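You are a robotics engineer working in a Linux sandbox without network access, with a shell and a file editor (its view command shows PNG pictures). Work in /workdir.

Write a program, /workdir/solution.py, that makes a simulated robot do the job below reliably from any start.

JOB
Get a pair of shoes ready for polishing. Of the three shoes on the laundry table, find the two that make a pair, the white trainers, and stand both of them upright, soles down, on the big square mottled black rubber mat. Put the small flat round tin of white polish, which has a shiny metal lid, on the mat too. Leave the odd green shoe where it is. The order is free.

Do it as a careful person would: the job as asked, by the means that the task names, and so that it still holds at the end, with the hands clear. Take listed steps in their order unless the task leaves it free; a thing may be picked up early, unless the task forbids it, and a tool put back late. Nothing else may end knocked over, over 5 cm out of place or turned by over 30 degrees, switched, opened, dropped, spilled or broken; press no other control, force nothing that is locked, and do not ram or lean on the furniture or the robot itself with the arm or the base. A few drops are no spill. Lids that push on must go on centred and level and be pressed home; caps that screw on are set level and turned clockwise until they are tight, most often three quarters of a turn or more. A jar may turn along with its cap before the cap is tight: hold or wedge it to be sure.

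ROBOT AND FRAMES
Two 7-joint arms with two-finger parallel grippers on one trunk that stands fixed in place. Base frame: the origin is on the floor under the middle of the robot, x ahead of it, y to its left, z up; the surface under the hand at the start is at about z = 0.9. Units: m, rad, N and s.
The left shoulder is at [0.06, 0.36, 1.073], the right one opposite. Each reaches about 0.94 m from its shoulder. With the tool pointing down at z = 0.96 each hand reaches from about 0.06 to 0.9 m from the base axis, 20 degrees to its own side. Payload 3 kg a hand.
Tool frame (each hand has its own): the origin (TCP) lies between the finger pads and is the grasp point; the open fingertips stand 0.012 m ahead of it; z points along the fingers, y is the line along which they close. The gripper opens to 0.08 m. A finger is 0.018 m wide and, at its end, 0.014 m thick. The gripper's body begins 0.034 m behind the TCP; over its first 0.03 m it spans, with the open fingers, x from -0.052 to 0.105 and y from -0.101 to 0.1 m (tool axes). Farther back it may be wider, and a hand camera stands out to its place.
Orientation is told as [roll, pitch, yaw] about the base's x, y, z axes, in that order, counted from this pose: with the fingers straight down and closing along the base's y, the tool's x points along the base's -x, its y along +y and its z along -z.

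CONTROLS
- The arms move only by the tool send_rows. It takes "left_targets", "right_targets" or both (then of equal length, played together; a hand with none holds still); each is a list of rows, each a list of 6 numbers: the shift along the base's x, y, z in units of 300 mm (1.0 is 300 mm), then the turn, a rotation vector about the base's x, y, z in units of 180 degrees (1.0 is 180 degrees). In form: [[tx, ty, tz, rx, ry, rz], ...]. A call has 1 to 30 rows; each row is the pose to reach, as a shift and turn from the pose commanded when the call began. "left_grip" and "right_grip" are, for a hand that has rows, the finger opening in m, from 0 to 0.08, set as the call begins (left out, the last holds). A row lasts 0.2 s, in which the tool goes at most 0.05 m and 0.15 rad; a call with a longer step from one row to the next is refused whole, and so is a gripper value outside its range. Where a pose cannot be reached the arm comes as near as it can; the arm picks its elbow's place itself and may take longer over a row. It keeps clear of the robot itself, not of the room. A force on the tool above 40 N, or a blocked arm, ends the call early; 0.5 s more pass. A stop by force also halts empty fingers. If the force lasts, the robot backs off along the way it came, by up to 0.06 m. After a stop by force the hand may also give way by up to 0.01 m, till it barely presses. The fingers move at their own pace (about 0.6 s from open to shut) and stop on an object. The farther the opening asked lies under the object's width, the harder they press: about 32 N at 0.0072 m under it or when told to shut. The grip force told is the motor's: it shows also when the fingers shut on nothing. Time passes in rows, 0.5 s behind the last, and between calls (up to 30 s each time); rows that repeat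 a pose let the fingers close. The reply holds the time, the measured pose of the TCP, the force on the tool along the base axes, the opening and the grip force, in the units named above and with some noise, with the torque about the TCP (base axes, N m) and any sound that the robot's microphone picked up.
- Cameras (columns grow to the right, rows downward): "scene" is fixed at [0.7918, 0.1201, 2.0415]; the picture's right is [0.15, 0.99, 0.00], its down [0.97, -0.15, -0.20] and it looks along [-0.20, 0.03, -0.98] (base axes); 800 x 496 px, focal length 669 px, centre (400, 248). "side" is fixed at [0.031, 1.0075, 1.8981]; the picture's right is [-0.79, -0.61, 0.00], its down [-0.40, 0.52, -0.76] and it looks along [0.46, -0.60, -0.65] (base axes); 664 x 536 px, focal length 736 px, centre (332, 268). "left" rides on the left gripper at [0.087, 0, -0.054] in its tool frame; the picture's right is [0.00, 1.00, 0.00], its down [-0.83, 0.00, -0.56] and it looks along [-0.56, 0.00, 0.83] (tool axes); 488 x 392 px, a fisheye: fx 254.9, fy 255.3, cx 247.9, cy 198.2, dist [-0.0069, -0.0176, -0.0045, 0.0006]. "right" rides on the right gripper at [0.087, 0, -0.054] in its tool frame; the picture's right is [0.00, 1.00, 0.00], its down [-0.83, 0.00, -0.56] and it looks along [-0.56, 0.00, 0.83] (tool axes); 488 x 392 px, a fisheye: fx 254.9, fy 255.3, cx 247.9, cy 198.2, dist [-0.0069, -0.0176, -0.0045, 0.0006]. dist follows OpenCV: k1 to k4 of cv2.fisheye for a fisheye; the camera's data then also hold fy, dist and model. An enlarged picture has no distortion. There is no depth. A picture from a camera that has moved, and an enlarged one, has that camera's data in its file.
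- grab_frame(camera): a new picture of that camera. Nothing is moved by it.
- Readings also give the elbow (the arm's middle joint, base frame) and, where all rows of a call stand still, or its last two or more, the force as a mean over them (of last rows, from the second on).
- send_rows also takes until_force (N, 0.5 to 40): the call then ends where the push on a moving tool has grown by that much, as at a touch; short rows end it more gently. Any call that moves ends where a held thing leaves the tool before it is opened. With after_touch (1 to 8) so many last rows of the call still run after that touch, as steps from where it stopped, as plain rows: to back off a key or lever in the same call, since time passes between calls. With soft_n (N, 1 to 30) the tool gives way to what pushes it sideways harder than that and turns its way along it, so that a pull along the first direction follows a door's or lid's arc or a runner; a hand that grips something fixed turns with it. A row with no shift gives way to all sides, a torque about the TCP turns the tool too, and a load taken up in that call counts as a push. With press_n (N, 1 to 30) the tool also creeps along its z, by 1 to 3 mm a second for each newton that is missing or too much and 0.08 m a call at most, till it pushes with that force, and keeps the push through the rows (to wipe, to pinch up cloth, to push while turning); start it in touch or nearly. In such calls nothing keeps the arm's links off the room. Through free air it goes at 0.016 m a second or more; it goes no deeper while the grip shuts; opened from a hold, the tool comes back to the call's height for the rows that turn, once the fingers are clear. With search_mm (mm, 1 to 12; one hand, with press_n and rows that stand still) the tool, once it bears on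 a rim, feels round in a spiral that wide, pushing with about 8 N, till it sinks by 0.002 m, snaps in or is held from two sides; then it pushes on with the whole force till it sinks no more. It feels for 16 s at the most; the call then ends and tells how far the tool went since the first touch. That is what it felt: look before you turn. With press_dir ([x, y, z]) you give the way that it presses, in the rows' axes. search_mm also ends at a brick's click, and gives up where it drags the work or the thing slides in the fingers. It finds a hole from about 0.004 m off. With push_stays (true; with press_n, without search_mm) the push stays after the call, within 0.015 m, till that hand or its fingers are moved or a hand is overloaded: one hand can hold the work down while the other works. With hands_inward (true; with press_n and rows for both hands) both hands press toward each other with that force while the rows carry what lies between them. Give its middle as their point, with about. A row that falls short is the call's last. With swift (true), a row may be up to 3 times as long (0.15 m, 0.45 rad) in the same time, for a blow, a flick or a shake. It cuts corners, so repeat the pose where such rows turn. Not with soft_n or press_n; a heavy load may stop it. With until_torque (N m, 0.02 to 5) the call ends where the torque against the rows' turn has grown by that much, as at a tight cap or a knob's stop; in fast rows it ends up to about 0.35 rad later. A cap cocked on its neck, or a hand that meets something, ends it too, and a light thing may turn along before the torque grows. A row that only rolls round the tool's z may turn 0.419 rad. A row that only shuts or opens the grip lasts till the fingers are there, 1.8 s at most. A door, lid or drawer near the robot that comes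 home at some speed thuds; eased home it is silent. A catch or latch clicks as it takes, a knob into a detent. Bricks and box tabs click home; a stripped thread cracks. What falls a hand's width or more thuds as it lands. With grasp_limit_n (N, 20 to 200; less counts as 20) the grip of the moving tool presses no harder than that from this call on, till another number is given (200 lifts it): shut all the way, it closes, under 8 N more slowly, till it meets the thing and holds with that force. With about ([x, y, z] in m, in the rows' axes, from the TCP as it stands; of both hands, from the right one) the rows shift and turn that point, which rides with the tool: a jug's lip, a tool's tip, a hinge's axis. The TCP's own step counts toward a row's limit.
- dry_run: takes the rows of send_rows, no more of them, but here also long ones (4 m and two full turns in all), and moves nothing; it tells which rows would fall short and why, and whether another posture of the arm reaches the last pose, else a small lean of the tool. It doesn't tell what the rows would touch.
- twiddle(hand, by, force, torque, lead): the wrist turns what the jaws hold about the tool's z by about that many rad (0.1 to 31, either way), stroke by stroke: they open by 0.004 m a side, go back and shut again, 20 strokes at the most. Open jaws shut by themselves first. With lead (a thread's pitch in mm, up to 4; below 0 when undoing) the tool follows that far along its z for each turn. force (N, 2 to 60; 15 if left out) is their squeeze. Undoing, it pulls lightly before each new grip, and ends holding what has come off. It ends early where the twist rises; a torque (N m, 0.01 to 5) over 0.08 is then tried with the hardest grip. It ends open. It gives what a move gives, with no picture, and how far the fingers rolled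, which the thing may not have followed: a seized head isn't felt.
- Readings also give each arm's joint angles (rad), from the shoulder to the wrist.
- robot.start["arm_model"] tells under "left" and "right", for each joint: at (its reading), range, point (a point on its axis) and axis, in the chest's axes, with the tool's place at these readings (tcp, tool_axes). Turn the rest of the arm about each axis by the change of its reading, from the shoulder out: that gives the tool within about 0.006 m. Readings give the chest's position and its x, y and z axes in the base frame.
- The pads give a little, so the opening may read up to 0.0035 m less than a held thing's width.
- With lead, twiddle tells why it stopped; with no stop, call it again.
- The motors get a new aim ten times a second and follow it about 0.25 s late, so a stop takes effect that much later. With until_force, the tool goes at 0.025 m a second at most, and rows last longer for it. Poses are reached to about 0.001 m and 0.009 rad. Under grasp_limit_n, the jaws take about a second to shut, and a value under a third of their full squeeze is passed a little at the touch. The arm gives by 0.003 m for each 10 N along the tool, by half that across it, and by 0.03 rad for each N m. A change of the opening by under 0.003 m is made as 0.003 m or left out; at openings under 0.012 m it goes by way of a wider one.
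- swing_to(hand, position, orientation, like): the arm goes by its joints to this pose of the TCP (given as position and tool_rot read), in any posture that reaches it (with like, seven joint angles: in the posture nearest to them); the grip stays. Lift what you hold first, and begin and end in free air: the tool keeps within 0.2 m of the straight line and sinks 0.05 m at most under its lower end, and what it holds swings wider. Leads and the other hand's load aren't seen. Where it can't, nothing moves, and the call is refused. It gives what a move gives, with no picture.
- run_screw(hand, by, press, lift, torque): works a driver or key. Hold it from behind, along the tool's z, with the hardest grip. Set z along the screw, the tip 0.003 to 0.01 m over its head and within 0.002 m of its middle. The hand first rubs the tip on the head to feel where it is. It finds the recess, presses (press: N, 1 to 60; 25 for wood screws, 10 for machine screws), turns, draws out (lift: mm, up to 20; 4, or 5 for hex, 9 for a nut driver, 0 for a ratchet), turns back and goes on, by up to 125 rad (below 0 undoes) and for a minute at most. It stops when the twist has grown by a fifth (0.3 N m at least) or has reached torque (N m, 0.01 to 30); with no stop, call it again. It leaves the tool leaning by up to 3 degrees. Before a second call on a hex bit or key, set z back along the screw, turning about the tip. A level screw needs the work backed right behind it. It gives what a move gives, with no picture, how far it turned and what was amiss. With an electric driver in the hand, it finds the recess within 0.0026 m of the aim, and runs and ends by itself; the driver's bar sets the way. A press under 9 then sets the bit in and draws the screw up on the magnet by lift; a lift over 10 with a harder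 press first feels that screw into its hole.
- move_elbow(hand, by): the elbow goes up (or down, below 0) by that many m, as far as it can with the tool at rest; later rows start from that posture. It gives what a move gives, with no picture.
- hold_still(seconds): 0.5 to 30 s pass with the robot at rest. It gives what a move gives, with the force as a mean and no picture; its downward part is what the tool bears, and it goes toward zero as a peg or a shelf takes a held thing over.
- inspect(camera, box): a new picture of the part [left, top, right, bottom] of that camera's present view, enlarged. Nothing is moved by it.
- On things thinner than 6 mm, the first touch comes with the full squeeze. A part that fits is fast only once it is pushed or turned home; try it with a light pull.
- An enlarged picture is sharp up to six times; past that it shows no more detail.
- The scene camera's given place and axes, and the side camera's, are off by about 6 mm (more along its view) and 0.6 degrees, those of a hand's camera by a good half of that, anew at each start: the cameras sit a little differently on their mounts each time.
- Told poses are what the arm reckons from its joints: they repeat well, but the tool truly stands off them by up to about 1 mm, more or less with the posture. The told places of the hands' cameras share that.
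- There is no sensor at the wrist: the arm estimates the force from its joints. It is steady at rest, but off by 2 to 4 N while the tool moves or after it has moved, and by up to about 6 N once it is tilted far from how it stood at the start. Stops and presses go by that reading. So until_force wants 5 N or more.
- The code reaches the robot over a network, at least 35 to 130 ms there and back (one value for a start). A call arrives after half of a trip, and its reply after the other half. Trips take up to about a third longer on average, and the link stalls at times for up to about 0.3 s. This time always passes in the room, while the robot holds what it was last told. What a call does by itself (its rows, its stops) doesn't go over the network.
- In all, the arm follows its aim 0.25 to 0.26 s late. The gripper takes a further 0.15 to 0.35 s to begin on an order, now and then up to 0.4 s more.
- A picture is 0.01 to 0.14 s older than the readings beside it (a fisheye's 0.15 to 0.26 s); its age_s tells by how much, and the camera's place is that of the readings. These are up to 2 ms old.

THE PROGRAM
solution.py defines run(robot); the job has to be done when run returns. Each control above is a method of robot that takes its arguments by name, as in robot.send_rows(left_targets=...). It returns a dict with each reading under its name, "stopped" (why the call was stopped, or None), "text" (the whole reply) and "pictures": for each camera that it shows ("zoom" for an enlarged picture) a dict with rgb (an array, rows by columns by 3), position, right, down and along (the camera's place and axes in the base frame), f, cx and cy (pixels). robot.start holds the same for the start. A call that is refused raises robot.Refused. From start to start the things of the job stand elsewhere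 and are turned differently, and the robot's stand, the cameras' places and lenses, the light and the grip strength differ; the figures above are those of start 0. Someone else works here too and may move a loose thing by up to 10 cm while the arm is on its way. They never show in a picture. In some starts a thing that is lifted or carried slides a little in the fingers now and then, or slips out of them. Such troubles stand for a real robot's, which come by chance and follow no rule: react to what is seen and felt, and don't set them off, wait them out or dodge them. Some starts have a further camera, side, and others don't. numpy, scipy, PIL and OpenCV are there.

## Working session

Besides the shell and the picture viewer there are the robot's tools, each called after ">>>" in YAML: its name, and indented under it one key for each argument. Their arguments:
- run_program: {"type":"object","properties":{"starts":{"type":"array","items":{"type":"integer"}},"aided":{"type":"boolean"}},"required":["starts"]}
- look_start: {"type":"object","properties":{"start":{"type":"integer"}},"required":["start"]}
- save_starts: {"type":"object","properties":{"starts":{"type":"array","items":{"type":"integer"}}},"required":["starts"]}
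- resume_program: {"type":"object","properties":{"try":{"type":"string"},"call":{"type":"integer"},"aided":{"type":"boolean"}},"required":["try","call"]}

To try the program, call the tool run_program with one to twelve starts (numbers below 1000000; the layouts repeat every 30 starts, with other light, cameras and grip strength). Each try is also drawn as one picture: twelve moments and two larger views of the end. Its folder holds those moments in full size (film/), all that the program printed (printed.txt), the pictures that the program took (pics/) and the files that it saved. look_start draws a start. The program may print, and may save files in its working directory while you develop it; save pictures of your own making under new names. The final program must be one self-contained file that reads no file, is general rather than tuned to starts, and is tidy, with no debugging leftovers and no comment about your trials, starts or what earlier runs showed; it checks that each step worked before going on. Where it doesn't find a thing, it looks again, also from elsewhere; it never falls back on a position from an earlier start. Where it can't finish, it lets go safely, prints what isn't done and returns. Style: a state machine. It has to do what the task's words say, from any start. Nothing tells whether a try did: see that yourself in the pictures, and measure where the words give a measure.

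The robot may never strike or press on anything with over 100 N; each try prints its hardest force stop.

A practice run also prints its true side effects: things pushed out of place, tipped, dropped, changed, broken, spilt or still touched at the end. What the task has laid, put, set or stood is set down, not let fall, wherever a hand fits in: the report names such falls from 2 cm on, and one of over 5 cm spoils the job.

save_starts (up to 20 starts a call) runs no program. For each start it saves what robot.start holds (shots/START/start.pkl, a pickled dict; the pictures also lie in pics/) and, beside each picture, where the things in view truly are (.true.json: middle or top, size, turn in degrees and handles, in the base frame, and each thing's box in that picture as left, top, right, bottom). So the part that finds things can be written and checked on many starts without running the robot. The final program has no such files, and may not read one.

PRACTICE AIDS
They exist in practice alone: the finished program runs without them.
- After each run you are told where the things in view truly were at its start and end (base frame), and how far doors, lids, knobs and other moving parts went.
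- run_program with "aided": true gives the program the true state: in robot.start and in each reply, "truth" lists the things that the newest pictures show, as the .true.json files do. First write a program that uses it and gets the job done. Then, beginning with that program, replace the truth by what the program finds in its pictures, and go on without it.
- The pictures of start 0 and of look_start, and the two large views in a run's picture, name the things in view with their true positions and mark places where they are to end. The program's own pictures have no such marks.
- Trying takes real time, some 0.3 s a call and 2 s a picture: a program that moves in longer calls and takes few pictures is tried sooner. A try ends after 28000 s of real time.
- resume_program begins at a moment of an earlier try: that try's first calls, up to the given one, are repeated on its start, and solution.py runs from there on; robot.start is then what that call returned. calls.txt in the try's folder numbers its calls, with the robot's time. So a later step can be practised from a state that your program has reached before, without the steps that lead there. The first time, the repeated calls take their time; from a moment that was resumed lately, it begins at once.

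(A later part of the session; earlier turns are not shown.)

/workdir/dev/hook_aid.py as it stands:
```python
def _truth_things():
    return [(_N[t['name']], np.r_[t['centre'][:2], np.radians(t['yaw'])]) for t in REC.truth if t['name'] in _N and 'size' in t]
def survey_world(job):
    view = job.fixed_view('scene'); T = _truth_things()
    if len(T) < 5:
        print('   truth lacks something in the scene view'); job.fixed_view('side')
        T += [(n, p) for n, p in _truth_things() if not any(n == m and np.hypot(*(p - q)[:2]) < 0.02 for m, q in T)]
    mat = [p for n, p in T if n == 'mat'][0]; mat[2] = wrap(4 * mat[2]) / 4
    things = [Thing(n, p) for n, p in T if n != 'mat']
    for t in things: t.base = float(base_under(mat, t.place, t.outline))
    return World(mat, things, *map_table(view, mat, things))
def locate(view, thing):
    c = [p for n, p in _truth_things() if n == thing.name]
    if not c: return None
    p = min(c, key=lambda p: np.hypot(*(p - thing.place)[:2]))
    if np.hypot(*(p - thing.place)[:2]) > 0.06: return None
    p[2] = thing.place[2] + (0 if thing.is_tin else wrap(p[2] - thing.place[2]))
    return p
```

View /workdir/dev/m.png

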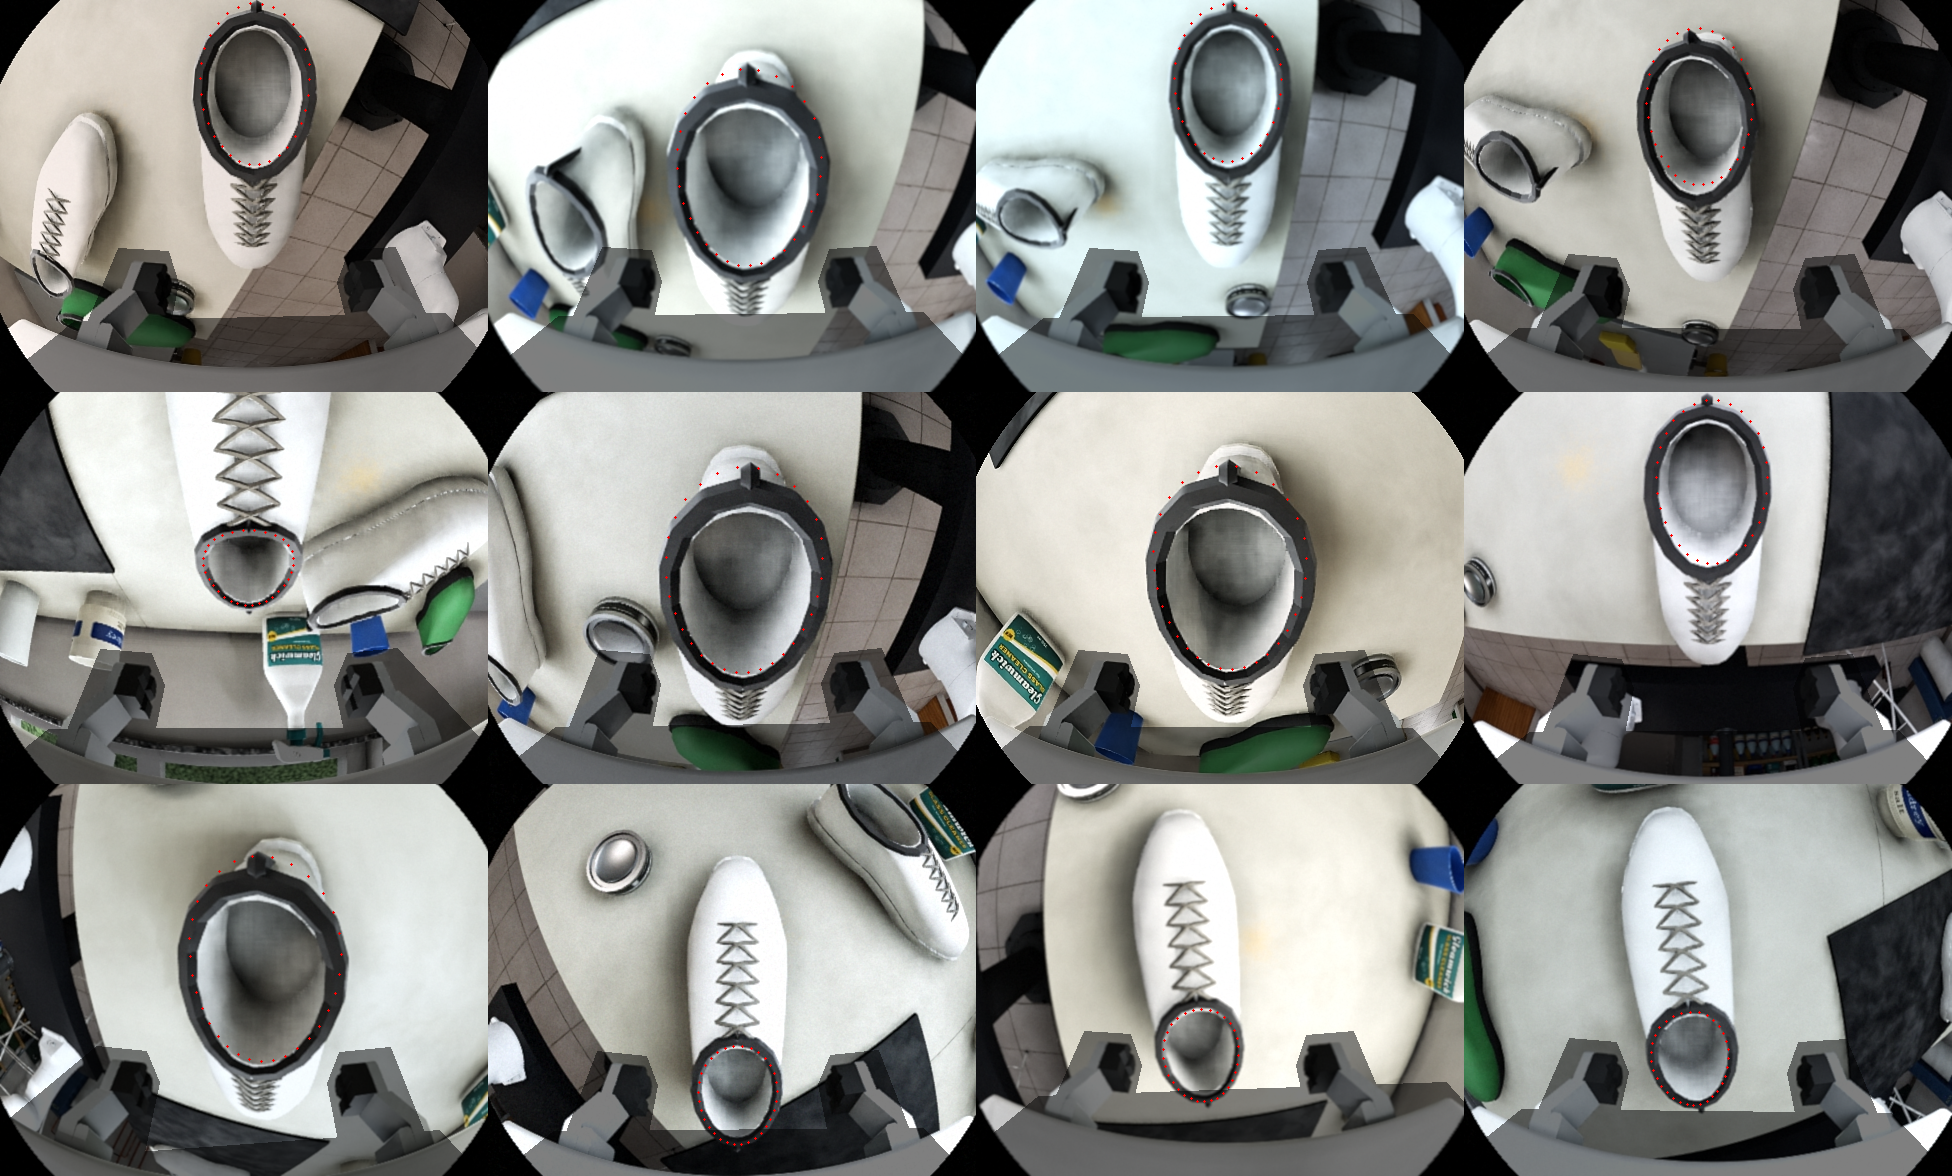

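```bash
cd /workdir && ls -la . dev src runs | head -120 && wc -l src/*.py dev/*.py && cat dev/build.sh && cat src/a_head.py src/b_see.py
```

```text
.:
total 76
drwxr-xr-x  8 agent agent  4096 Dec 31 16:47 .
drwxr-xr-x 22 root  root   4096 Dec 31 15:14 ..
drwxr-xr-x  2 agent agent  4096 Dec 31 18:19 dev
drwxr-xr-x  2 agent agent  4096 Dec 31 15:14 pics
drwxr-xr-x 29 agent agent  4096 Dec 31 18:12 runs
drwxr-xr-x 22 agent agent  4096 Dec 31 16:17 shots
-rw-r--r--  1 agent agent 43744 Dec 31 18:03 solution.py
drwxr-xr-x  2 agent agent  4096 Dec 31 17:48 src
drwxr-xr-x  3 agent agent  4096 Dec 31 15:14 start0

dev:
total 11484
drwxr-xr-x 2 agent agent    4096 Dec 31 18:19 .
drwxr-xr-x 8 agent agent    4096 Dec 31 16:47 ..
-rw-r--r-- 1 agent agent    1330 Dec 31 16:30 base.py
-rwxr-xr-x 1 agent agent     260 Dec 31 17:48 build.sh
-rw-r--r-- 1 agent agent    1266 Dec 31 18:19 data.py
-rw-r--r-- 1 agent agent     976 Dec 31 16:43 geo.py
-rw-r--r-- 1 agent agent    1041 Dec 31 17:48 hook_aid.py
-rw-r--r-- 1 agent agent    3748 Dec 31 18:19 hook_log.py
-rw-r--r-- 1 agent agent 3295175 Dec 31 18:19 m.png
-rw-r--r-- 1 agent agent 1073791 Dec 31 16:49 m2.png
-rw-r--r-- 1 agent agent     759 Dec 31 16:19 mont.py
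-rw-r--r-- 1 agent agent    2282 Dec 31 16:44 offs.pkl
-rw-r--r-- 1 agent agent    1258 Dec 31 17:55 recs.py
-rw-r--r-- 1 agent agent 3190388 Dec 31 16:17 s1.png
-rw-r--r-- 1 agent agent 4103180 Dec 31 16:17 s2.png
-rw-r--r-- 1 agent agent     802 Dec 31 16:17 sheet.py
-rw-r--r-- 1 agent agent    1684 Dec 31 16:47 t1.py
-rw-r--r-- 1 agent agent     561 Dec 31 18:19 t10.py
-rw-r--r-- 1 agent agent     821 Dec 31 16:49 t2.py
-rw-r--r-- 1 agent agent     510 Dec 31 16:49 t3.py
-rw-r--r-- 1 agent agent     467 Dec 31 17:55 t4.py
-rw-r--r-- 1 agent agent    2284 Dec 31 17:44 t5.py
-rw-r--r-- 1 agent agent      73 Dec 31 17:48 t6.py
-rw-r--r-- 1 agent agent     402 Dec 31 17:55 t7.py
-rw-r--r-- 1 agent agent     783 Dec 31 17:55 t8.py
-rw-r--r-- 1 agent agent     495 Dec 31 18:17 t9.py

runs:
total 116
drwxr-xr-x 29 agent agent 4096 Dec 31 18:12 .
drwxr-xr-x  8 agent agent 4096 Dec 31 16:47 ..
drwxr-xr-x  4 agent agent 4096 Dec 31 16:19 002_start0
drwxr-xr-x  4 agent agent 4096 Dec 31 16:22 003_start0
drwxr-xr-x  4 agent agent 4096 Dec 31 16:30 004_start17
drwxr-xr-x  4 agent agent 4096 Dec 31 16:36 005_start17
drwxr-xr-x  4 agent agent 4096 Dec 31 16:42 006_start17
drwxr-xr-x  4 agent agent 4096 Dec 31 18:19 007_start0
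drwxr-xr-x  4 agent agent 4096 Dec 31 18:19 007_start16
drwxr-xr-x  4 agent agent 4096 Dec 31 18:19 008_start1
drwxr-xr-x  4 agent agent 4096 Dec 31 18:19 008_start16
drwxr-xr-x  4 agent agent 4096 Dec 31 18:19 008_start2
drwxr-xr-x  4 agent agent 4096 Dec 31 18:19 008_start3
drwxr-xr-x  4 agent agent 4096 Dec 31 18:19 008_start4
drwxr-xr-x  4 agent agent 4096 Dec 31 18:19 008_start5
drwxr-xr-x  4 agent agent 4096 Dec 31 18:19 009_start10
drwxr-xr-x  4 agent agent 4096 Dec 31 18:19 009_start11
drwxr-xr-x  4 agent agent 4096 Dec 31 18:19 009_start12
drwxr-xr-x  4 agent agent 4096 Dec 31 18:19 009_start3
drwxr-xr-x  4 agent agent 4096 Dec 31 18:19 009_start6
drwxr-xr-x  4 agent agent 4096 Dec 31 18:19 009_start7
drwxr-xr-x  4 agent agent 4096 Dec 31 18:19 009_start8
drwxr-xr-x  4 agent agent 4096 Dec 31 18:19 009_start9
drwxr-xr-x  4 agent agent 4096 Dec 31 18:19 010_start13
drwxr-xr-x  4 agent agent 4096 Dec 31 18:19 010_start14
drwxr-xr-x  4 agent agent 4096 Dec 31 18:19 010_start15
drwxr-xr-x  4 agent agent 4096 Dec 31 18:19 010_start17
drwxr-xr-x  4 agent agent 4096 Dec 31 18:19 010_start18
drwxr-xr-x  4 agent agent 4096 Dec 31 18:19 010_start19

src:
total 56
drwxr-xr-x 2 agent agent  4096 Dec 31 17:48 .
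drwxr-xr-x 8 agent agent  4096 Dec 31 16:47 ..
-rw-r--r-- 1 agent agent  2971 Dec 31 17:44 a_head.py
-rw-r--r-- 1 agent agent  7257 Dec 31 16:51 b_see.py
-rw-r--r-- 1 agent agent  6333 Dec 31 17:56 c_map.py
-rw-r--r-- 1 agent agent 12669 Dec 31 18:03 d_plan.py
-rw-r--r-- 1 agent agent 10603 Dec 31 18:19 e_job.py
   88 src/a_head.py
  164 src/b_see.py
  154 src/c_map.py
  259 src/d_plan.py
  277 src/e_job.py
   24 dev/base.py
   22 dev/data.py
   21 dev/geo.py
   18 dev/hook_aid.py
   69 dev/hook_log.py
   16 dev/mont.py
   19 dev/recs.py
   19 dev/sheet.py
   28 dev/t1.py
   11 dev/t10.py
   14 dev/t2.py
   11 dev/t3.py
    9 dev/t4.py
   38 dev/t5.py
    3 dev/t6.py
    9 dev/t7.py
   14 dev/t8.py
    8 dev/t9.py
 1295 total
#!/bin/sh
cd /workdir
case $1 in
 aid) cat src/*.py dev/hook_log.py dev/hook_aid.py > solution.py;;
 log) cat src/*.py dev/hook_log.py > solution.py;;
 *) cat src/*.py > solution.py;;
esac
python3 -c "import ast;ast.parse(open('/workdir/solution.py').read())"
"""Stands the two white trainers and the tin of polish on the rubber mat.

A state machine surveys the table, plans one move of one thing, aims with the hand's camera,
grips, carries the thing low over the table, sets it down and surveys again, until all three
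things are seen on the mat. What one arm cannot take all the way is set down for the other.

A thing's place is (x, y, heading). A tool pose is (x, y, z, roll, pitch, yaw), with the yaw
unwrapped, so that straight lines between poses keep within the wrist's range.
"""
from dataclasses import dataclass
from enum import Enum, auto
from itertools import product

import cv2
import numpy as np
from scipy.spatial.transform import Rotation

# Sizes of the things, in m.
TABLE_Z = 0.9
MAT_HALF = np.array([0.21, 0.205])
MAT_THICKNESS = 0.008
SHOE_HEIGHT = 0.091
TIN_RADIUS = 0.036
TIN_HEIGHT = 0.025

# The part of the room that is searched and mapped.
AREA = np.array([[0.30, -0.80], [1.25, 0.95]])
CELL = 0.004

HANDS = ("left", "right")
OPEN = 0.08


# ---------------------------------------------------------------- geometry

def grid(*axes):
    """All combinations of the values on the axes, one per row."""
    return np.stack(np.meshgrid(*axes, indexing="ij"), -1).reshape(-1, len(axes))


def steps(half, step):
    """Values from -half to half, zero among them."""
    count = int(half / step + 1e-6)
    return np.arange(-count, count + 1) * step


def wrap(angle):
    return (angle + np.pi) % (2 * np.pi) - np.pi


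def around(count):
    """Unit vectors spread evenly round a circle."""
    angle = (np.arange(count) + 0.5) * 2 * np.pi / count
    return np.column_stack([np.cos(angle), np.sin(angle)])


def at_height(xy, z):
    return np.concatenate([xy, np.broadcast_to(z, xy.shape[:-1])[..., None]], -1)


def to_world(places, points):
    """The points (m, 2 or more) of a thing's own frame at each of the places (..., 3)."""
    places = np.asarray(places)
    x, y, heading = (places[..., i, None] for i in range(3))
    cos, sin = np.cos(heading), np.sin(heading)
    u, v = points[:, 0], points[:, 1]
    return np.stack([x + cos * u - sin * v, y + sin * u + cos * v], -1)


def to_local(place, xy):
    cos, sin = np.cos(place[2]), np.sin(place[2])
    return (xy - place[:2]) @ np.array([[cos, -sin], [sin, cos]])


def tool_axes(poses):
    """The tool's x, y and z axes, as columns, at each of the tool poses (..., 6)."""
    angles = np.moveaxis(poses[..., 3:], -1, 0)
    (cr, cp, cy), (sr, sp, sy) = np.cos(angles), np.sin(angles)
    axes = np.array([[-cy * cp, cy * sp * sr - sy * cr, -cy * sp * cr - sy * sr],
                     [-sy * cp, sy * sp * sr + cy * cr, -sy * sp * cr + cy * sr],
                     [sp, cp * sr, -cp * cr]])
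    return np.moveaxis(axes, (0, 1), (-2, -1))


def to_base(poses, points):
    """The points (m, 3) of the tool frame at each of the tool poses (..., 6)."""
    return points @ np.swapaxes(tool_axes(poses), -1, -2) + poses[..., None, :3]


# ---------------------------------------------------------------- pictures

class View:
    """A picture that is read at points of the base frame."""

    def __init__(self, picture, shift=(0.0, 0.0, 0.0)):
        self.picture = picture
        self.position = np.asarray(picture["position"]) + shift
        self.axes = np.array([picture["right"], picture["down"], picture["along"]], np.float32)
        self.colour = np.log(picture["rgb"].astype(np.float32) + 16)
        self.light = cv2.GaussianBlur(self.colour.mean(axis=2), (0, 0), 0.7)

    def pixels(self, points):
        camera = self.picture
        ray = (points - self.position).astype(np.float32) @ self.axes.T
        x, y, z = ray[..., 0], ray[..., 1], ray[..., 2]
        if camera.get("model") == "fisheye":
            off_axis = np.hypot(x, y) + 1e-9
            angle = np.arctan2(off_axis, z)
            bend = np.polyval(np.float32([*camera["dist"][::-1], 1]), angle * angle)
            scale = np.where(angle < 1.0, angle * bend / off_axis, 1e3)
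        else:
            scale = 1 / np.maximum(z, 1e-3)
        column = camera["cx"] - 0.5 + camera["f"] * x * scale
        row = camera["cy"] - 0.5 + camera.get("fy", camera["f"]) * y * scale
        return column.astype(np.float32), row.astype(np.float32)

    def read(self, points, colour=False):
        """Log brightness (or log colour) at points (n, m, 3); NaN where they are not in view."""
        return cv2.remap(self.colour if colour else self.light, *self.pixels(points),
                         cv2.INTER_LINEAR, borderValue=(np.nan,) * 3)

    def hide(self, points):
        """Blanks the part of the picture that the hull of these points covers."""
        corners = np.clip(np.column_stack(self.pixels(points)), -2000, 2000).astype(np.int32)
        mask = np.zeros(self.light.shape, np.uint8)
        cv2.fillConvexPoly(mask, cv2.convexHull(corners), 1)
        self.light[mask > 0] = np.nan
        self.colour[mask > 0] = np.nan


def seen_mean(values):
    """Mean along the last axis; what is out of view counts for little, not for nothing."""
    seen = np.isfinite(values)
    total = np.where(seen, values, 0).sum(-1)
    return total / (0.75 * seen.sum(-1) + 0.25 * values.shape[-1])


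def rate(score, candidates):
    chunks = np.array_split(candidates, len(candidates) // 4000 + 1)
    return np.concatenate([score(chunk) for chunk in chunks])


def climb(score, start, stride, rounds):
    """Pattern search with a stride that halves each round. Returns the best and its score."""
    pattern = grid(*[steps(2, 1) * size if size else [0.0] for size in stride])
    best, value = np.asarray(start, float), -np.inf
    for halvings in range(rounds):
        candidates = best + pattern / 2 ** halvings
        values = score(candidates)
        best, value = candidates[values.argmax()], values.max()
    return best, float(value)


def peaks(places, values, count, apart):
    """The best places that lie well apart."""
    found = []
    values = values.copy()
    while len(found) < count and values.max() > 0:
        found.append(places[values.argmax()])
        values[np.linalg.norm(places[:, :2] - found[-1][:2], axis=1) < apart] = 0
    return found


def camera_mount_error(picture, pose):
    """How far a hand's camera sits off its told place (tool axes), by the open fingers' pads."""
    view = View(picture)
    side = [(0.0486, z, 1, 0) for z in np.linspace(-0.003, 0.007, 6)]
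    foot = [(y, -0.005, 0, -1) for y in np.linspace(0.041, 0.047, 6)]
    edges = np.array([(0.009, sign * y, z, 0, sign * dy, dz)
                      for y, z, dy, dz in side + foot for sign in (-1, 1)])

    def contrast(errors, reach):
        light, dark = (view.read(to_base(pose, edges[:, :3] + way * reach * edges[:, 3:])
                                 - (errors @ tool_axes(pose).T)[:, None]) for way in (1, -1))
        return seen_mean(np.clip(light - dark, -1.0, 2.0))

    errors = grid(steps(0.012, 0.0015), steps(0.012, 0.001), steps(0.015, 0.0015))
    rough = errors[rate(lambda e: contrast(e, 0.002), errors).argmax()]
    return climb(lambda e: contrast(e, 0.0006), rough, [0.001] * 3, 4)


# ---------------------------------------------------------------- finding the things

def mat_score(view, places, reach):
    """How much darker the inside of the mat's four edges is than the outside."""
    total = 0
    for outward in np.array([(1, 0), (-1, 0), (0, 1), (0, -1)]):
        edge = (outward + np.linspace(-0.92, 0.92, 14)[:, None] * outward[::-1]) * MAT_HALF
        inside, outside = (
            view.read(at_height(to_world(places, edge + way * reach * outward),
                                TABLE_Z + MAT_THICKNESS)) for way in (-1, 1))
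        total += seen_mean(np.clip(outside - inside, -0.2, 1.0)) / 4
    return total


def fit_mat(view, near):
    rough, _ = climb(lambda p: mat_score(view, p, 0.015), near, [0.012, 0.012, 0.04], 2)
    fits = [climb(lambda p: mat_score(view, p, 0.004), rough + [0, 0, turn],
                  [0.004, 0.004, 0.015], 4) for turn in (0, np.pi / 2)]
    return max(fits, key=lambda fit: fit[1])


def find_mat(view):
    places = grid(np.arange(0.5, 1.0, 0.02), np.arange(-0.65, 0.65, 0.02),
                  np.radians(np.arange(-45, 45, 7.5)))
    return fit_mat(view, places[rate(lambda p: mat_score(view, p, 0.025), places).argmax()])


def collar(count, grow):
    """Points round a trainer's dark collar, moved outward from its middle line by grow."""
    way = around(count)
    line = np.array([-0.080, 0.0]) + way * [0.050, 0.033]
    normal = way / [0.050, 0.033]
    normal /= np.linalg.norm(normal, axis=1, keepdims=True)
    return at_height(line + grow * normal, 0.087 - 0.007 * way[:, 1] ** 2)


def instep(u, v):
    """Points on the top of a trainer, ahead of its collar."""
    points = grid(u, v)
    return at_height(points, 0.080 - 0.25 * points[:, 0] - 20 * points[:, 1] ** 2)


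def trainer_score(view, places, base):
    """How well a dark collar and laces on a white upper show at the places."""
    def read(points):
        return view.read(at_height(to_world(places, points), base + points[:, 2]))

    rim = read(collar(16, 0.0))
    inner = seen_mean(np.clip(read(collar(16, -0.009)) - rim, -0.5, 0.7))
    outer = seen_mean(np.clip(read(collar(16, 0.009)) - rim, -0.1, 0.7))
    along = np.linspace(-0.015, 0.055, 8)
    upper = read(instep(along, [-0.022, 0.022]))
    laces = seen_mean(np.clip(upper - read(instep(along, [-0.005, 0.005])), -0.3, 0.3))
    white = seen_mean(np.clip(upper - rim, -0.5, 1.2))
    return inner + 0.7 * outer + 2 * laces + 0.5 * white


def tin_score(view, places, base):
    """How well the round edges of the tin's lid show at the places."""
    way = around(24)

    def read(points):
        return view.read(at_height(to_world(places, points), base + TIN_HEIGHT))

    total = 0
    for radius in (TIN_RADIUS, 0.030, 0.025):
        across = read(way * (radius + 0.002)) - read(way * (radius - 0.002))
        sideways = 0.002 * way[:, ::-1] * [-1, 1]
        lengthwise = read(way * radius + sideways) - read(way * radius - sideways)
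        total += seen_mean(np.sqrt(np.minimum(abs(across), 0.4)) - np.sqrt(np.minimum(abs(lengthwise), 0.4)))
    return total
```

```bash
cd /workdir && cat src/c_map.py src/d_plan.py
```

```text
# ---------------------------------------------------------------- the table and its clutter

def map_points(z):
    """The middles of the map's cells at a height."""
    x, y = (np.arange(low, high, CELL) for low, high in AREA.T)
    return at_height(np.stack(np.meshgrid(x, y, indexing="ij"), -1), z)


def hull_mask(xy):
    """The map's cells within the convex hull of some points."""
    mask = np.zeros(map_points(0.0).shape[:2], np.uint8)
    cells = np.round((xy - AREA[0]) / CELL).astype(np.int32)
    cv2.fillConvexPoly(mask, cv2.convexHull(np.ascontiguousarray(cells[:, ::-1])), 1)
    return mask > 0


def morph(mask, operation, size):
    disc = cv2.getStructuringElement(cv2.MORPH_ELLIPSE, (size, size))
    return cv2.morphologyEx(mask.astype(np.uint8), operation, disc) > 0


def distance_to(mask):
    """Each cell's distance to the mask, below zero inside it."""
    outside, inside = (cv2.distanceTransform(part.astype(np.uint8), cv2.DIST_L2, 5)
                       for part in (~mask, mask))
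    return np.clip(outside - inside, -250, 250) * CELL


def map_value(field, xy):
    cell = np.round((xy - AREA[0]) / CELL).astype(int)
    return field[np.clip(cell[..., 0], 0, field.shape[0] - 1),
                 np.clip(cell[..., 1], 0, field.shape[1] - 1)]


def find_green_shoe(view):
    """The place of the odd shoe, or None."""
    points = map_points(TABLE_Z + 0.05)
    red, green, blue = np.moveaxis(view.read(points, colour=True), -1, 0)
    mask = (green - red > 0.25) & (green - blue > 0.2) & (points[..., 0] < 1.12)
    mask = cv2.morphologyEx(mask.astype(np.uint8), cv2.MORPH_CLOSE, np.ones((7, 7), np.uint8))
    count, labels, stats, _ = cv2.connectedComponentsWithStats(mask)
    if count < 2:
        return None
    xy = points[labels == 1 + stats[1:, cv2.CC_STAT_AREA].argmax()][:, :2]
    axes = np.linalg.eigh(np.cov(xy.T))[1] if len(xy) > 100 else np.zeros((2, 2))
    low, high = (xy @ axes).min(axis=0), (xy @ axes).max(axis=0)
    if not 0.2 < high[1] - low[1] < 0.32:
        return None
    return np.array([*axes @ (low + high) / 2, np.arctan2(axes[1, 1], axes[0, 1])])


def map_table(view, mat, things):
    """Two distance fields: to the table's top, and to whatever else stands on it.
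    Things have sharp outlines, which shadows and stains have not."""
    points = map_points(TABLE_Z)
    xy = points[..., :2]
    light = view.read(points)
    unseen = np.isnan(light)
    light = cv2.GaussianBlur(np.nan_to_num(light), (0, 0), 0.8)
    sharp = abs(light - cv2.GaussianBlur(light, (0, 0), 1.5)) > 0.035

    from_mat = (abs(to_local(mat, xy)) - MAT_HALF).max(axis=2)
    beside_mat = (from_mat > 0.02) & (from_mat < 0.06) & (xy[..., 0] > mat[0] - 0.1) & ~unseen
    shade = np.median(light[beside_mat]) - light
    bare = morph(~sharp & ~unseen & (shade < 0.7), cv2.MORPH_OPEN, 5)
    top = morph(bare & (abs(shade) < 0.35), cv2.MORPH_OPEN, 7)
    labels = cv2.connectedComponents(top.astype(np.uint8), connectivity=4)[1]
    top = np.isin(labels, np.flatnonzero(np.bincount(labels[top & beside_mat]) > 60))
    covered = np.vstack([xy[top], mat[:2] + MAT_HALF * [(1, 1), (0, -1)],
                         *(thing.place[:2] for thing in things)])
    table = np.maximum(covered.min(axis=0) - xy, xy - covered.max(axis=0)).max(axis=2) - 0.01

    known = from_mat < 0.02
    for thing in things:
        corners = thing.hull()
        ray = corners - view.position
        behind = corners + ray * ((TABLE_Z - corners[:, 2]) / ray[:, 2])[:, None]
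        known |= distance_to(hull_mask(behind[:, :2])) < 0.025
    inside, at_back = table < -0.02, xy[..., 0] > mat[0] + MAT_HALF[0]
    clutter = np.where(inside & ~unseen, ~bare, at_back) & ~known
    clutter = morph(morph(clutter, cv2.MORPH_OPEN, 7), cv2.MORPH_CLOSE, 15)
    return table, distance_to(clutter) + 0.008


# ---------------------------------------------------------------- what is known of the table

SHOE_OUTLINE = np.array([(u, sign * v) for sign in (-1, 1) for u, v in (
    (-0.133, 0.008), (-0.12, 0.028), (-0.09, 0.036), (-0.06, 0.038), (-0.03, 0.039), (0.0, 0.041),
    (0.03, 0.044), (0.06, 0.045), (0.09, 0.037), (0.115, 0.025), (0.133, 0.008))])
TIN_OUTLINE = TIN_RADIUS * around(12)


@dataclass(eq=False)
class Thing:
    """A trainer, the tin or the odd shoe, standing on a surface at the height base."""
    name: str
    place: np.ndarray
    base: float = TABLE_Z

    @property
    def is_tin(self):
        return self.name == "tin"

    @property
    def outline(self):
        return TIN_OUTLINE if self.is_tin else SHOE_OUTLINE

    @property
    def top(self):
        return self.base + (TIN_HEIGHT if self.is_tin else SHOE_HEIGHT)

    def hull(self):
        footprint = to_world(self.place, self.outline)
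        return np.vstack([at_height(footprint, z) for z in (self.base, self.top)])

    def distance(self, points):
        """From points (..., 3) to the thing, taken as an upright prism with round ends."""
        local = abs(to_local(self.place, points[..., :2]))
        half_length, radius = (0.0, TIN_RADIUS) if self.is_tin else (0.09, 0.044)
        aside = np.hypot(np.maximum(local[..., 0] - half_length, 0), local[..., 1]) - radius
        return np.maximum(aside, points[..., 2] - self.top)


def mat_margins(mat, places, outline):
    """How far inside the mat's edge each point of an outline lies at the places."""
    return (MAT_HALF.min() - abs(to_local(mat, to_world(places, outline)))).min(axis=-1)


def base_under(mat, places, outline):
    """The height of the surface that a thing rests on at the places."""
    return TABLE_Z + MAT_THICKNESS * (mat_margins(mat, places, outline).max(axis=-1) > 0.005)


@dataclass
class World:
    mat: np.ndarray
    things: list
    table: np.ndarray
    clutter: np.ndarray

    def named(self, name):
        return [thing for thing in self.things if thing.name == name]

    def on_mat(self, thing):
        return mat_margins(self.mat, thing.place, thing.outline).min() > 0.012

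    def clearance(self, points, but):
        """The least distance of the points (..., m, 3) from all but one thing."""
        gap = map_value(self.clutter, points[..., :2])
        for thing in self.things:
            if thing is not but:
                gap = np.minimum(gap, thing.distance(points))
        return gap.min(axis=-1)


# ---------------------------------------------------------------- what the arms can do

SHOULDERS = {"left": np.array([0.06, 0.36, 1.073]), "right": np.array([0.06, -0.36, 1.073])}
WRIST_BACK, WRIST_ASIDE = 0.207, 0.088
MAX_STRETCH = 0.712
MAX_TWIST = 2.6
FINGERTIP = 0.012

# Tool frame: the open fingers, and the outline of the gripper's body with its camera.
FINGER_POINTS = grid([-0.009, 0.009], [-0.054, 0.054], [FINGERTIP])
BODY_POINTS = np.array([(x, sign * y, z) for sign in (-1, 1) for z in (-0.034, -0.08) for x, y in (
    (-0.052, 0.02), (-0.035, 0.06), (-0.025, 0.101), (0.025, 0.101), (0.06, 0.045), (0.105, 0.03))])
HAND_POINTS = np.vstack([FINGER_POINTS, BODY_POINTS])


def stretch(hand, poses):
    """The distance from the shoulder to the wrist's bend."""
    along = tool_axes(poses)[..., 2]
    arm = poses[..., :3] - WRIST_BACK * along - SHOULDERS[hand]
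    ahead = (arm * along).sum(axis=-1)
    aside = np.linalg.norm(arm - ahead[..., None] * along, axis=-1)
    return np.hypot(aside - WRIST_ASIDE, ahead)


def middle_yaw(hand, poses):
    """The tool's yaw that puts the last joint in the middle of its range."""
    x, y = np.moveaxis(poses[..., :2] - SHOULDERS[hand][:2], -1, 0)
    return np.arctan2(y, x) + (-np.pi / 4 if hand == "left" else np.pi / 4)


def unwrapped(hand, poses):
    poses = np.array(poses, float)
    middle = middle_yaw(hand, poses)
    poses[..., 5] = middle + wrap(poses[..., 5] - middle)
    return poses


def drawn_in(hand, pose, limit):
    """The pose, moved level toward the shoulder until the arm's stretch is within the limit."""
    inward = np.zeros(6)
    inward[:2] = SHOULDERS[hand][:2] - pose[:2]
    poses = pose + np.arange(0, 0.6, 0.005)[:, None] * inward
    return poses[np.argmax(stretch(hand, poses) <= limit)]


def strain(hand, poses):
    """A cost that grows near the arm's limits and is infinite beyond them."""
    spare_reach = MAX_STRETCH - stretch(hand, poses)
    spare_twist = MAX_TWIST - abs(poses[..., 5] - middle_yaw(hand, poses))
    cost = 60 * np.maximum(0.025 - spare_reach, 0) + 2 * np.maximum(0.3 - spare_twist, 0)
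    return np.where((spare_reach < 0) | (spare_twist < 0), np.inf, cost)


def crowding(gap):
    """A cost that grows as a gap closes and is infinite where it has closed."""
    return np.where(gap < 0, np.inf, 80 * np.maximum(0.025 - gap, 0))


@dataclass(frozen=True)
class Grasp:
    """How a hand holds a thing, told in the thing's own frame."""
    hand: str
    turn: float
    pitch: float
    roll: float
    along: float   # The TCP's place ahead of the thing's middle,
    height: float  # and over its foot.
    entry: float   # The open fingers come down this far behind the grasp, where a shoe is slimmer.
    hover: float   # From this far over the grasp the fingers clear every shoe.
    widths: tuple  # The least and the greatest opening of a sound grip.
    drags: bool = False

    def poses(self, places, base, back=0.0, up=0.0):
        aside = -FINGERTIP * np.sin(self.roll) * np.cos(self.turn)
        xy = to_world(places, np.array([[self.along - back, aside]]))[..., 0, :]
        return unwrapped(self.hand, np.stack(np.broadcast_arrays(
            xy[..., 0], xy[..., 1], base + self.height + up,
            self.roll, self.pitch, places[..., 2] + self.turn), axis=-1))


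def shoe_grasps():
    """A shoe is lifted astride its centre of mass; one out of reach is dragged in by its heel.
    Leaning the hand adds reach, but the camera must not dip onto the heel."""
    for hand, turn, pitch, roll in product(HANDS, (0, np.pi), steps(0.48, 0.24), steps(0.22, 0.11)):
        height = min(0.061 + 0.028 * abs(pitch) + 0.04 * abs(roll), 0.077)
        if turn or pitch >= 0:
            yield Grasp(hand, turn, pitch, roll, -0.018, height, 0.035, 0.057, (0.05, 0.074))
        if not turn or pitch >= 0:
            yield Grasp(hand, turn, pitch, roll, -0.09, height, 0.0, 0.057, (0.035, 0.066), True)


SHOE_GRASPS = list(shoe_grasps())
TIN_GRASPS = [Grasp(hand, 0.0, pitch, 0.0, 0.0, 0.015 + 0.006 * abs(pitch), 0.0, 0.105, (0.062, 0.076))
              for hand, pitch in product(HANDS, (-0.2, 0.0, 0.2, 0.4))]


def grasps_for(thing):
    return TIN_GRASPS if thing.is_tin else SHOE_GRASPS


# ---------------------------------------------------------------- planning a move

# On the mat the trainers stand side by side in two lanes, which leaves the near left for the tin.
LANES = (-0.125, 0.005)
TIN_SPOT = np.array([-0.1, 0.135])
HEADINGS = np.radians(np.arange(0, 360, 15))

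# Heights over the table at which a thing is carried, each with its cost.
CARRY_HEIGHTS = ((0.04, 0.0), (0.125, 8.0))
RELAY_COST = 3.0
DRAG_COST = 4.0


@dataclass
class Move:
    """One thing's way, in one grasp, through the places of a route."""
    thing: Thing
    grasp: Grasp
    route: np.ndarray
    height: float
    relay: bool
    cost: float


class Planner:
    """Chooses the next move for the table as it was last seen."""

    def __init__(self, world, failed_grasps, relays):
        self.world = world
        self.failed_grasps = failed_grasps
        self.relay_cost = RELAY_COST * (1 + relays / 2)

    def next_move(self):
        trainers = [thing for thing in self.world.named("trainer") if self.lane_of(thing) is None]
        tins = [thing for thing in self.world.named("tin") if not self.world.on_mat(thing)]
        for things in (trainers, tins):
            moves = [move for thing in things for move in self.moves(thing, relay=False)]
            if not any(move.cost < 2 * self.relay_cost for move in moves):
                moves += [move for thing in things for move in self.moves(thing, relay=True)]
            if moves:
                return min(moves, key=lambda move: move.cost)
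        return None

    def lane_of(self, trainer):
        across = to_local(self.world.mat, trainer.place[:2])[1]
        askew = abs(np.sin(trainer.place[2] - self.world.mat[2])) > 0.3
        if askew or not self.world.on_mat(trainer):
            return None
        return next((lane for lane in LANES if abs(across - lane) < 0.035), None)

    def goals(self, thing):
        """The places on the mat where the thing may end, and a cost for each."""
        mat = self.world.mat
        if thing.is_tin:
            spots = grid(steps(0.14, 0.02), np.arange(0.075, 0.15, 0.015), HEADINGS)
            cost = 10 * np.linalg.norm(spots[:, :2] - TIN_SPOT, axis=1)
        else:
            taken = [self.lane_of(other) for other in self.world.named("trainer")]
            lane = next(lane for lane in LANES if lane not in taken)
            offsets = grid(steps(0.04, 0.02), steps(0.02, 0.01), steps(0.1, 0.1))
            spots = np.vstack([offsets + [0, lane, heading] for heading in (0, np.pi)])
            cost = np.tile(abs(offsets) @ [15, 40, 4], 2)
        places = np.column_stack([to_world(mat, spots), mat[2] + spots[:, 2]])
        well_inside = mat_margins(mat, places, thing.outline).min(axis=-1) > 0.024
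        return possible(places, np.where(well_inside, cost + self.room_cost(thing, places), np.inf))

    def stages(self, thing):
        """The places, wholly on or off the mat, where the thing may wait to be gripped anew,
        and for each the cost of going on from there."""
        places = grid(np.arange(0.54, 0.8, 0.03), np.arange(-0.3, 0.5, 0.03), HEADINGS[::2])
        margins = mat_margins(self.world.mat, places, thing.outline)
        level = (margins.min(axis=-1) > 0.024) | (margins.max(axis=-1) < -0.02)
        level &= map_value(self.world.table, to_world(places, thing.outline)).max(axis=-1) < 0
        places, cost = possible(places, np.where(level, self.room_cost(thing, places), np.inf))
        goals, goal_cost = self.goals(thing)
        onward = np.full(len(places), np.inf)
        for grasp in grasps_for(thing):
            legs, _ = self.legs(thing, grasp, places, goals)
            onward = np.minimum(onward, np.min(legs + goal_cost, axis=1, initial=np.inf))
        return possible(places, cost + onward + self.relay_cost)

    def room_cost(self, thing, places):
        """What the neighbours have against the thing standing at the places."""
        footprint = at_height(to_world(places, thing.outline), TABLE_Z)
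        return crowding(self.world.clearance(footprint, thing) - 0.008)

    def hold_cost(self, thing, grasp, places, back=0.0):
        """What speaks against coming down on the thing with this grasp at the places."""
        base = base_under(self.world.mat, places, thing.outline)
        low = np.stack([grasp.poses(places, base), grasp.poses(places, base, back)])
        cost = strain(grasp.hand, low + [0, 0, grasp.hover, 0, 0, 0]).max(axis=0)
        if grasp.drags:
            cost += np.where(base > TABLE_Z, np.inf, DRAG_COST)
        reached = np.isfinite(cost)
        gap = self.world.clearance(to_base(low[:, reached], HAND_POINTS), thing).min(axis=0)
        cost[reached] += crowding(gap) + 1.5 * abs(grasp.pitch) + 55 * grasp.roll ** 2
        return cost

    def legs(self, thing, grasp, starts, ends):
        """From each start to each end in this grasp: the cost, and the turn of the hand."""
        turn = grasp.poses(ends, 0.0)[:, 5] - grasp.poses(starts, 0.0)[:, 5:]
        cost = 0.25 * abs(turn) + np.linalg.norm(ends[:, :2] - starts[:, None, :2], axis=-1)
        cost += self.hold_cost(thing, grasp, starts, grasp.entry)[:, None]
        cost += self.hold_cost(thing, grasp, ends)
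        return cost + 1.5 * self.failed_grasps.count(grasp), turn

    def moves(self, thing, relay):
        """The most promising moves of the thing to its goal, or else to a stage on the way."""
        starts = grid(*thing.place[:2, None], HEADINGS) if thing.is_tin else thing.place[None]
        ends, end_cost = self.stages(thing) if relay else self.goals(thing)
        options = []
        for grasp in grasps_for(thing):
            cost, turn = self.legs(thing, grasp, starts, ends)
            cost += end_cost
            for i, j in zip(*np.unravel_index(np.argsort(cost, axis=None)[:5], cost.shape)):
                end = np.array([*ends[j, :2], starts[i, 2] + turn[i, j]])
                options.append((cost[i, j], grasp, starts[i], end))
        options = sorted((option for option in options if np.isfinite(option[0])),
                         key=lambda option: option[0])
        moves = (self.routed(thing, relay, *option) for option in options[:16])
        return [move for move in moves if np.isfinite(move.cost)]

    def routed(self, thing, relay, cost, grasp, start, end):
        """The move from start to end by the best of the routes that bend and turn at one point."""
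        bends = np.vstack([(start[:2] + end[:2]) / 2,
                           grid(np.arange(0.54, 0.88, 0.04), np.linspace(start[1], end[1], 5))])
        headings = start[2] + (end[2] - start[2]) * np.array([(0.5, 0.5), (0, 0), (1, 1), (0, 1)])
        routes = np.array([[start, (*bend, before), (*bend, after), end]
                           for bend in bends for before, after in headings])
        legs = np.diff(routes, axis=1)
        length = np.linalg.norm(legs * [1, 1, 0.12], axis=-1)
        places = routes[:, :-1, None] + np.linspace(0, 1, 14)[:, None] * legs[:, :, None]

        footprint = to_world(places, thing.outline)
        beside = self.world.clearance(at_height(footprint, TABLE_Z), thing)
        edge = -map_value(self.world.table, places[..., :2])
        risk = 1 + 300 * np.clip(0.03 - beside, 0, 0.05) + 500 * np.maximum(0.06 - edge, 0)
        detour = (risk.mean(axis=-1) * length).sum(axis=-1)
        if grasp.drags:
            catches = mat_margins(self.world.mat, places, thing.outline).max(axis=(1, 2, 3)) > 0
            detour[catches] = np.inf
        moves = []
        for height, price in ((0.0, 0.0),) if grasp.drags else CARRY_HEIGHTS:
            poses = grasp.poses(places, TABLE_Z + height)
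            points = np.concatenate([at_height(footprint, TABLE_Z + height),
                                     to_base(poses, HAND_POINTS)], axis=-2)
            gap = self.world.clearance(points, thing).min(axis=(1, 2))
            tightest = min(0.008, self.world.clearance(points[0, 0, 0], thing) - 0.001)
            free = (gap > tightest) & np.isfinite(strain(grasp.hand, poses)).all(axis=(1, 2))
            total = np.where(free, cost + price + detour, np.inf)
            moves.append(Move(thing, grasp, routes[total.argmin()], height, relay, total.min()))
        return min(moves, key=lambda move: move.cost)


def possible(places, cost):
    """Those places, with their costs, whose cost is finite."""
    return places[np.isfinite(cost)], cost[np.isfinite(cost)]
```

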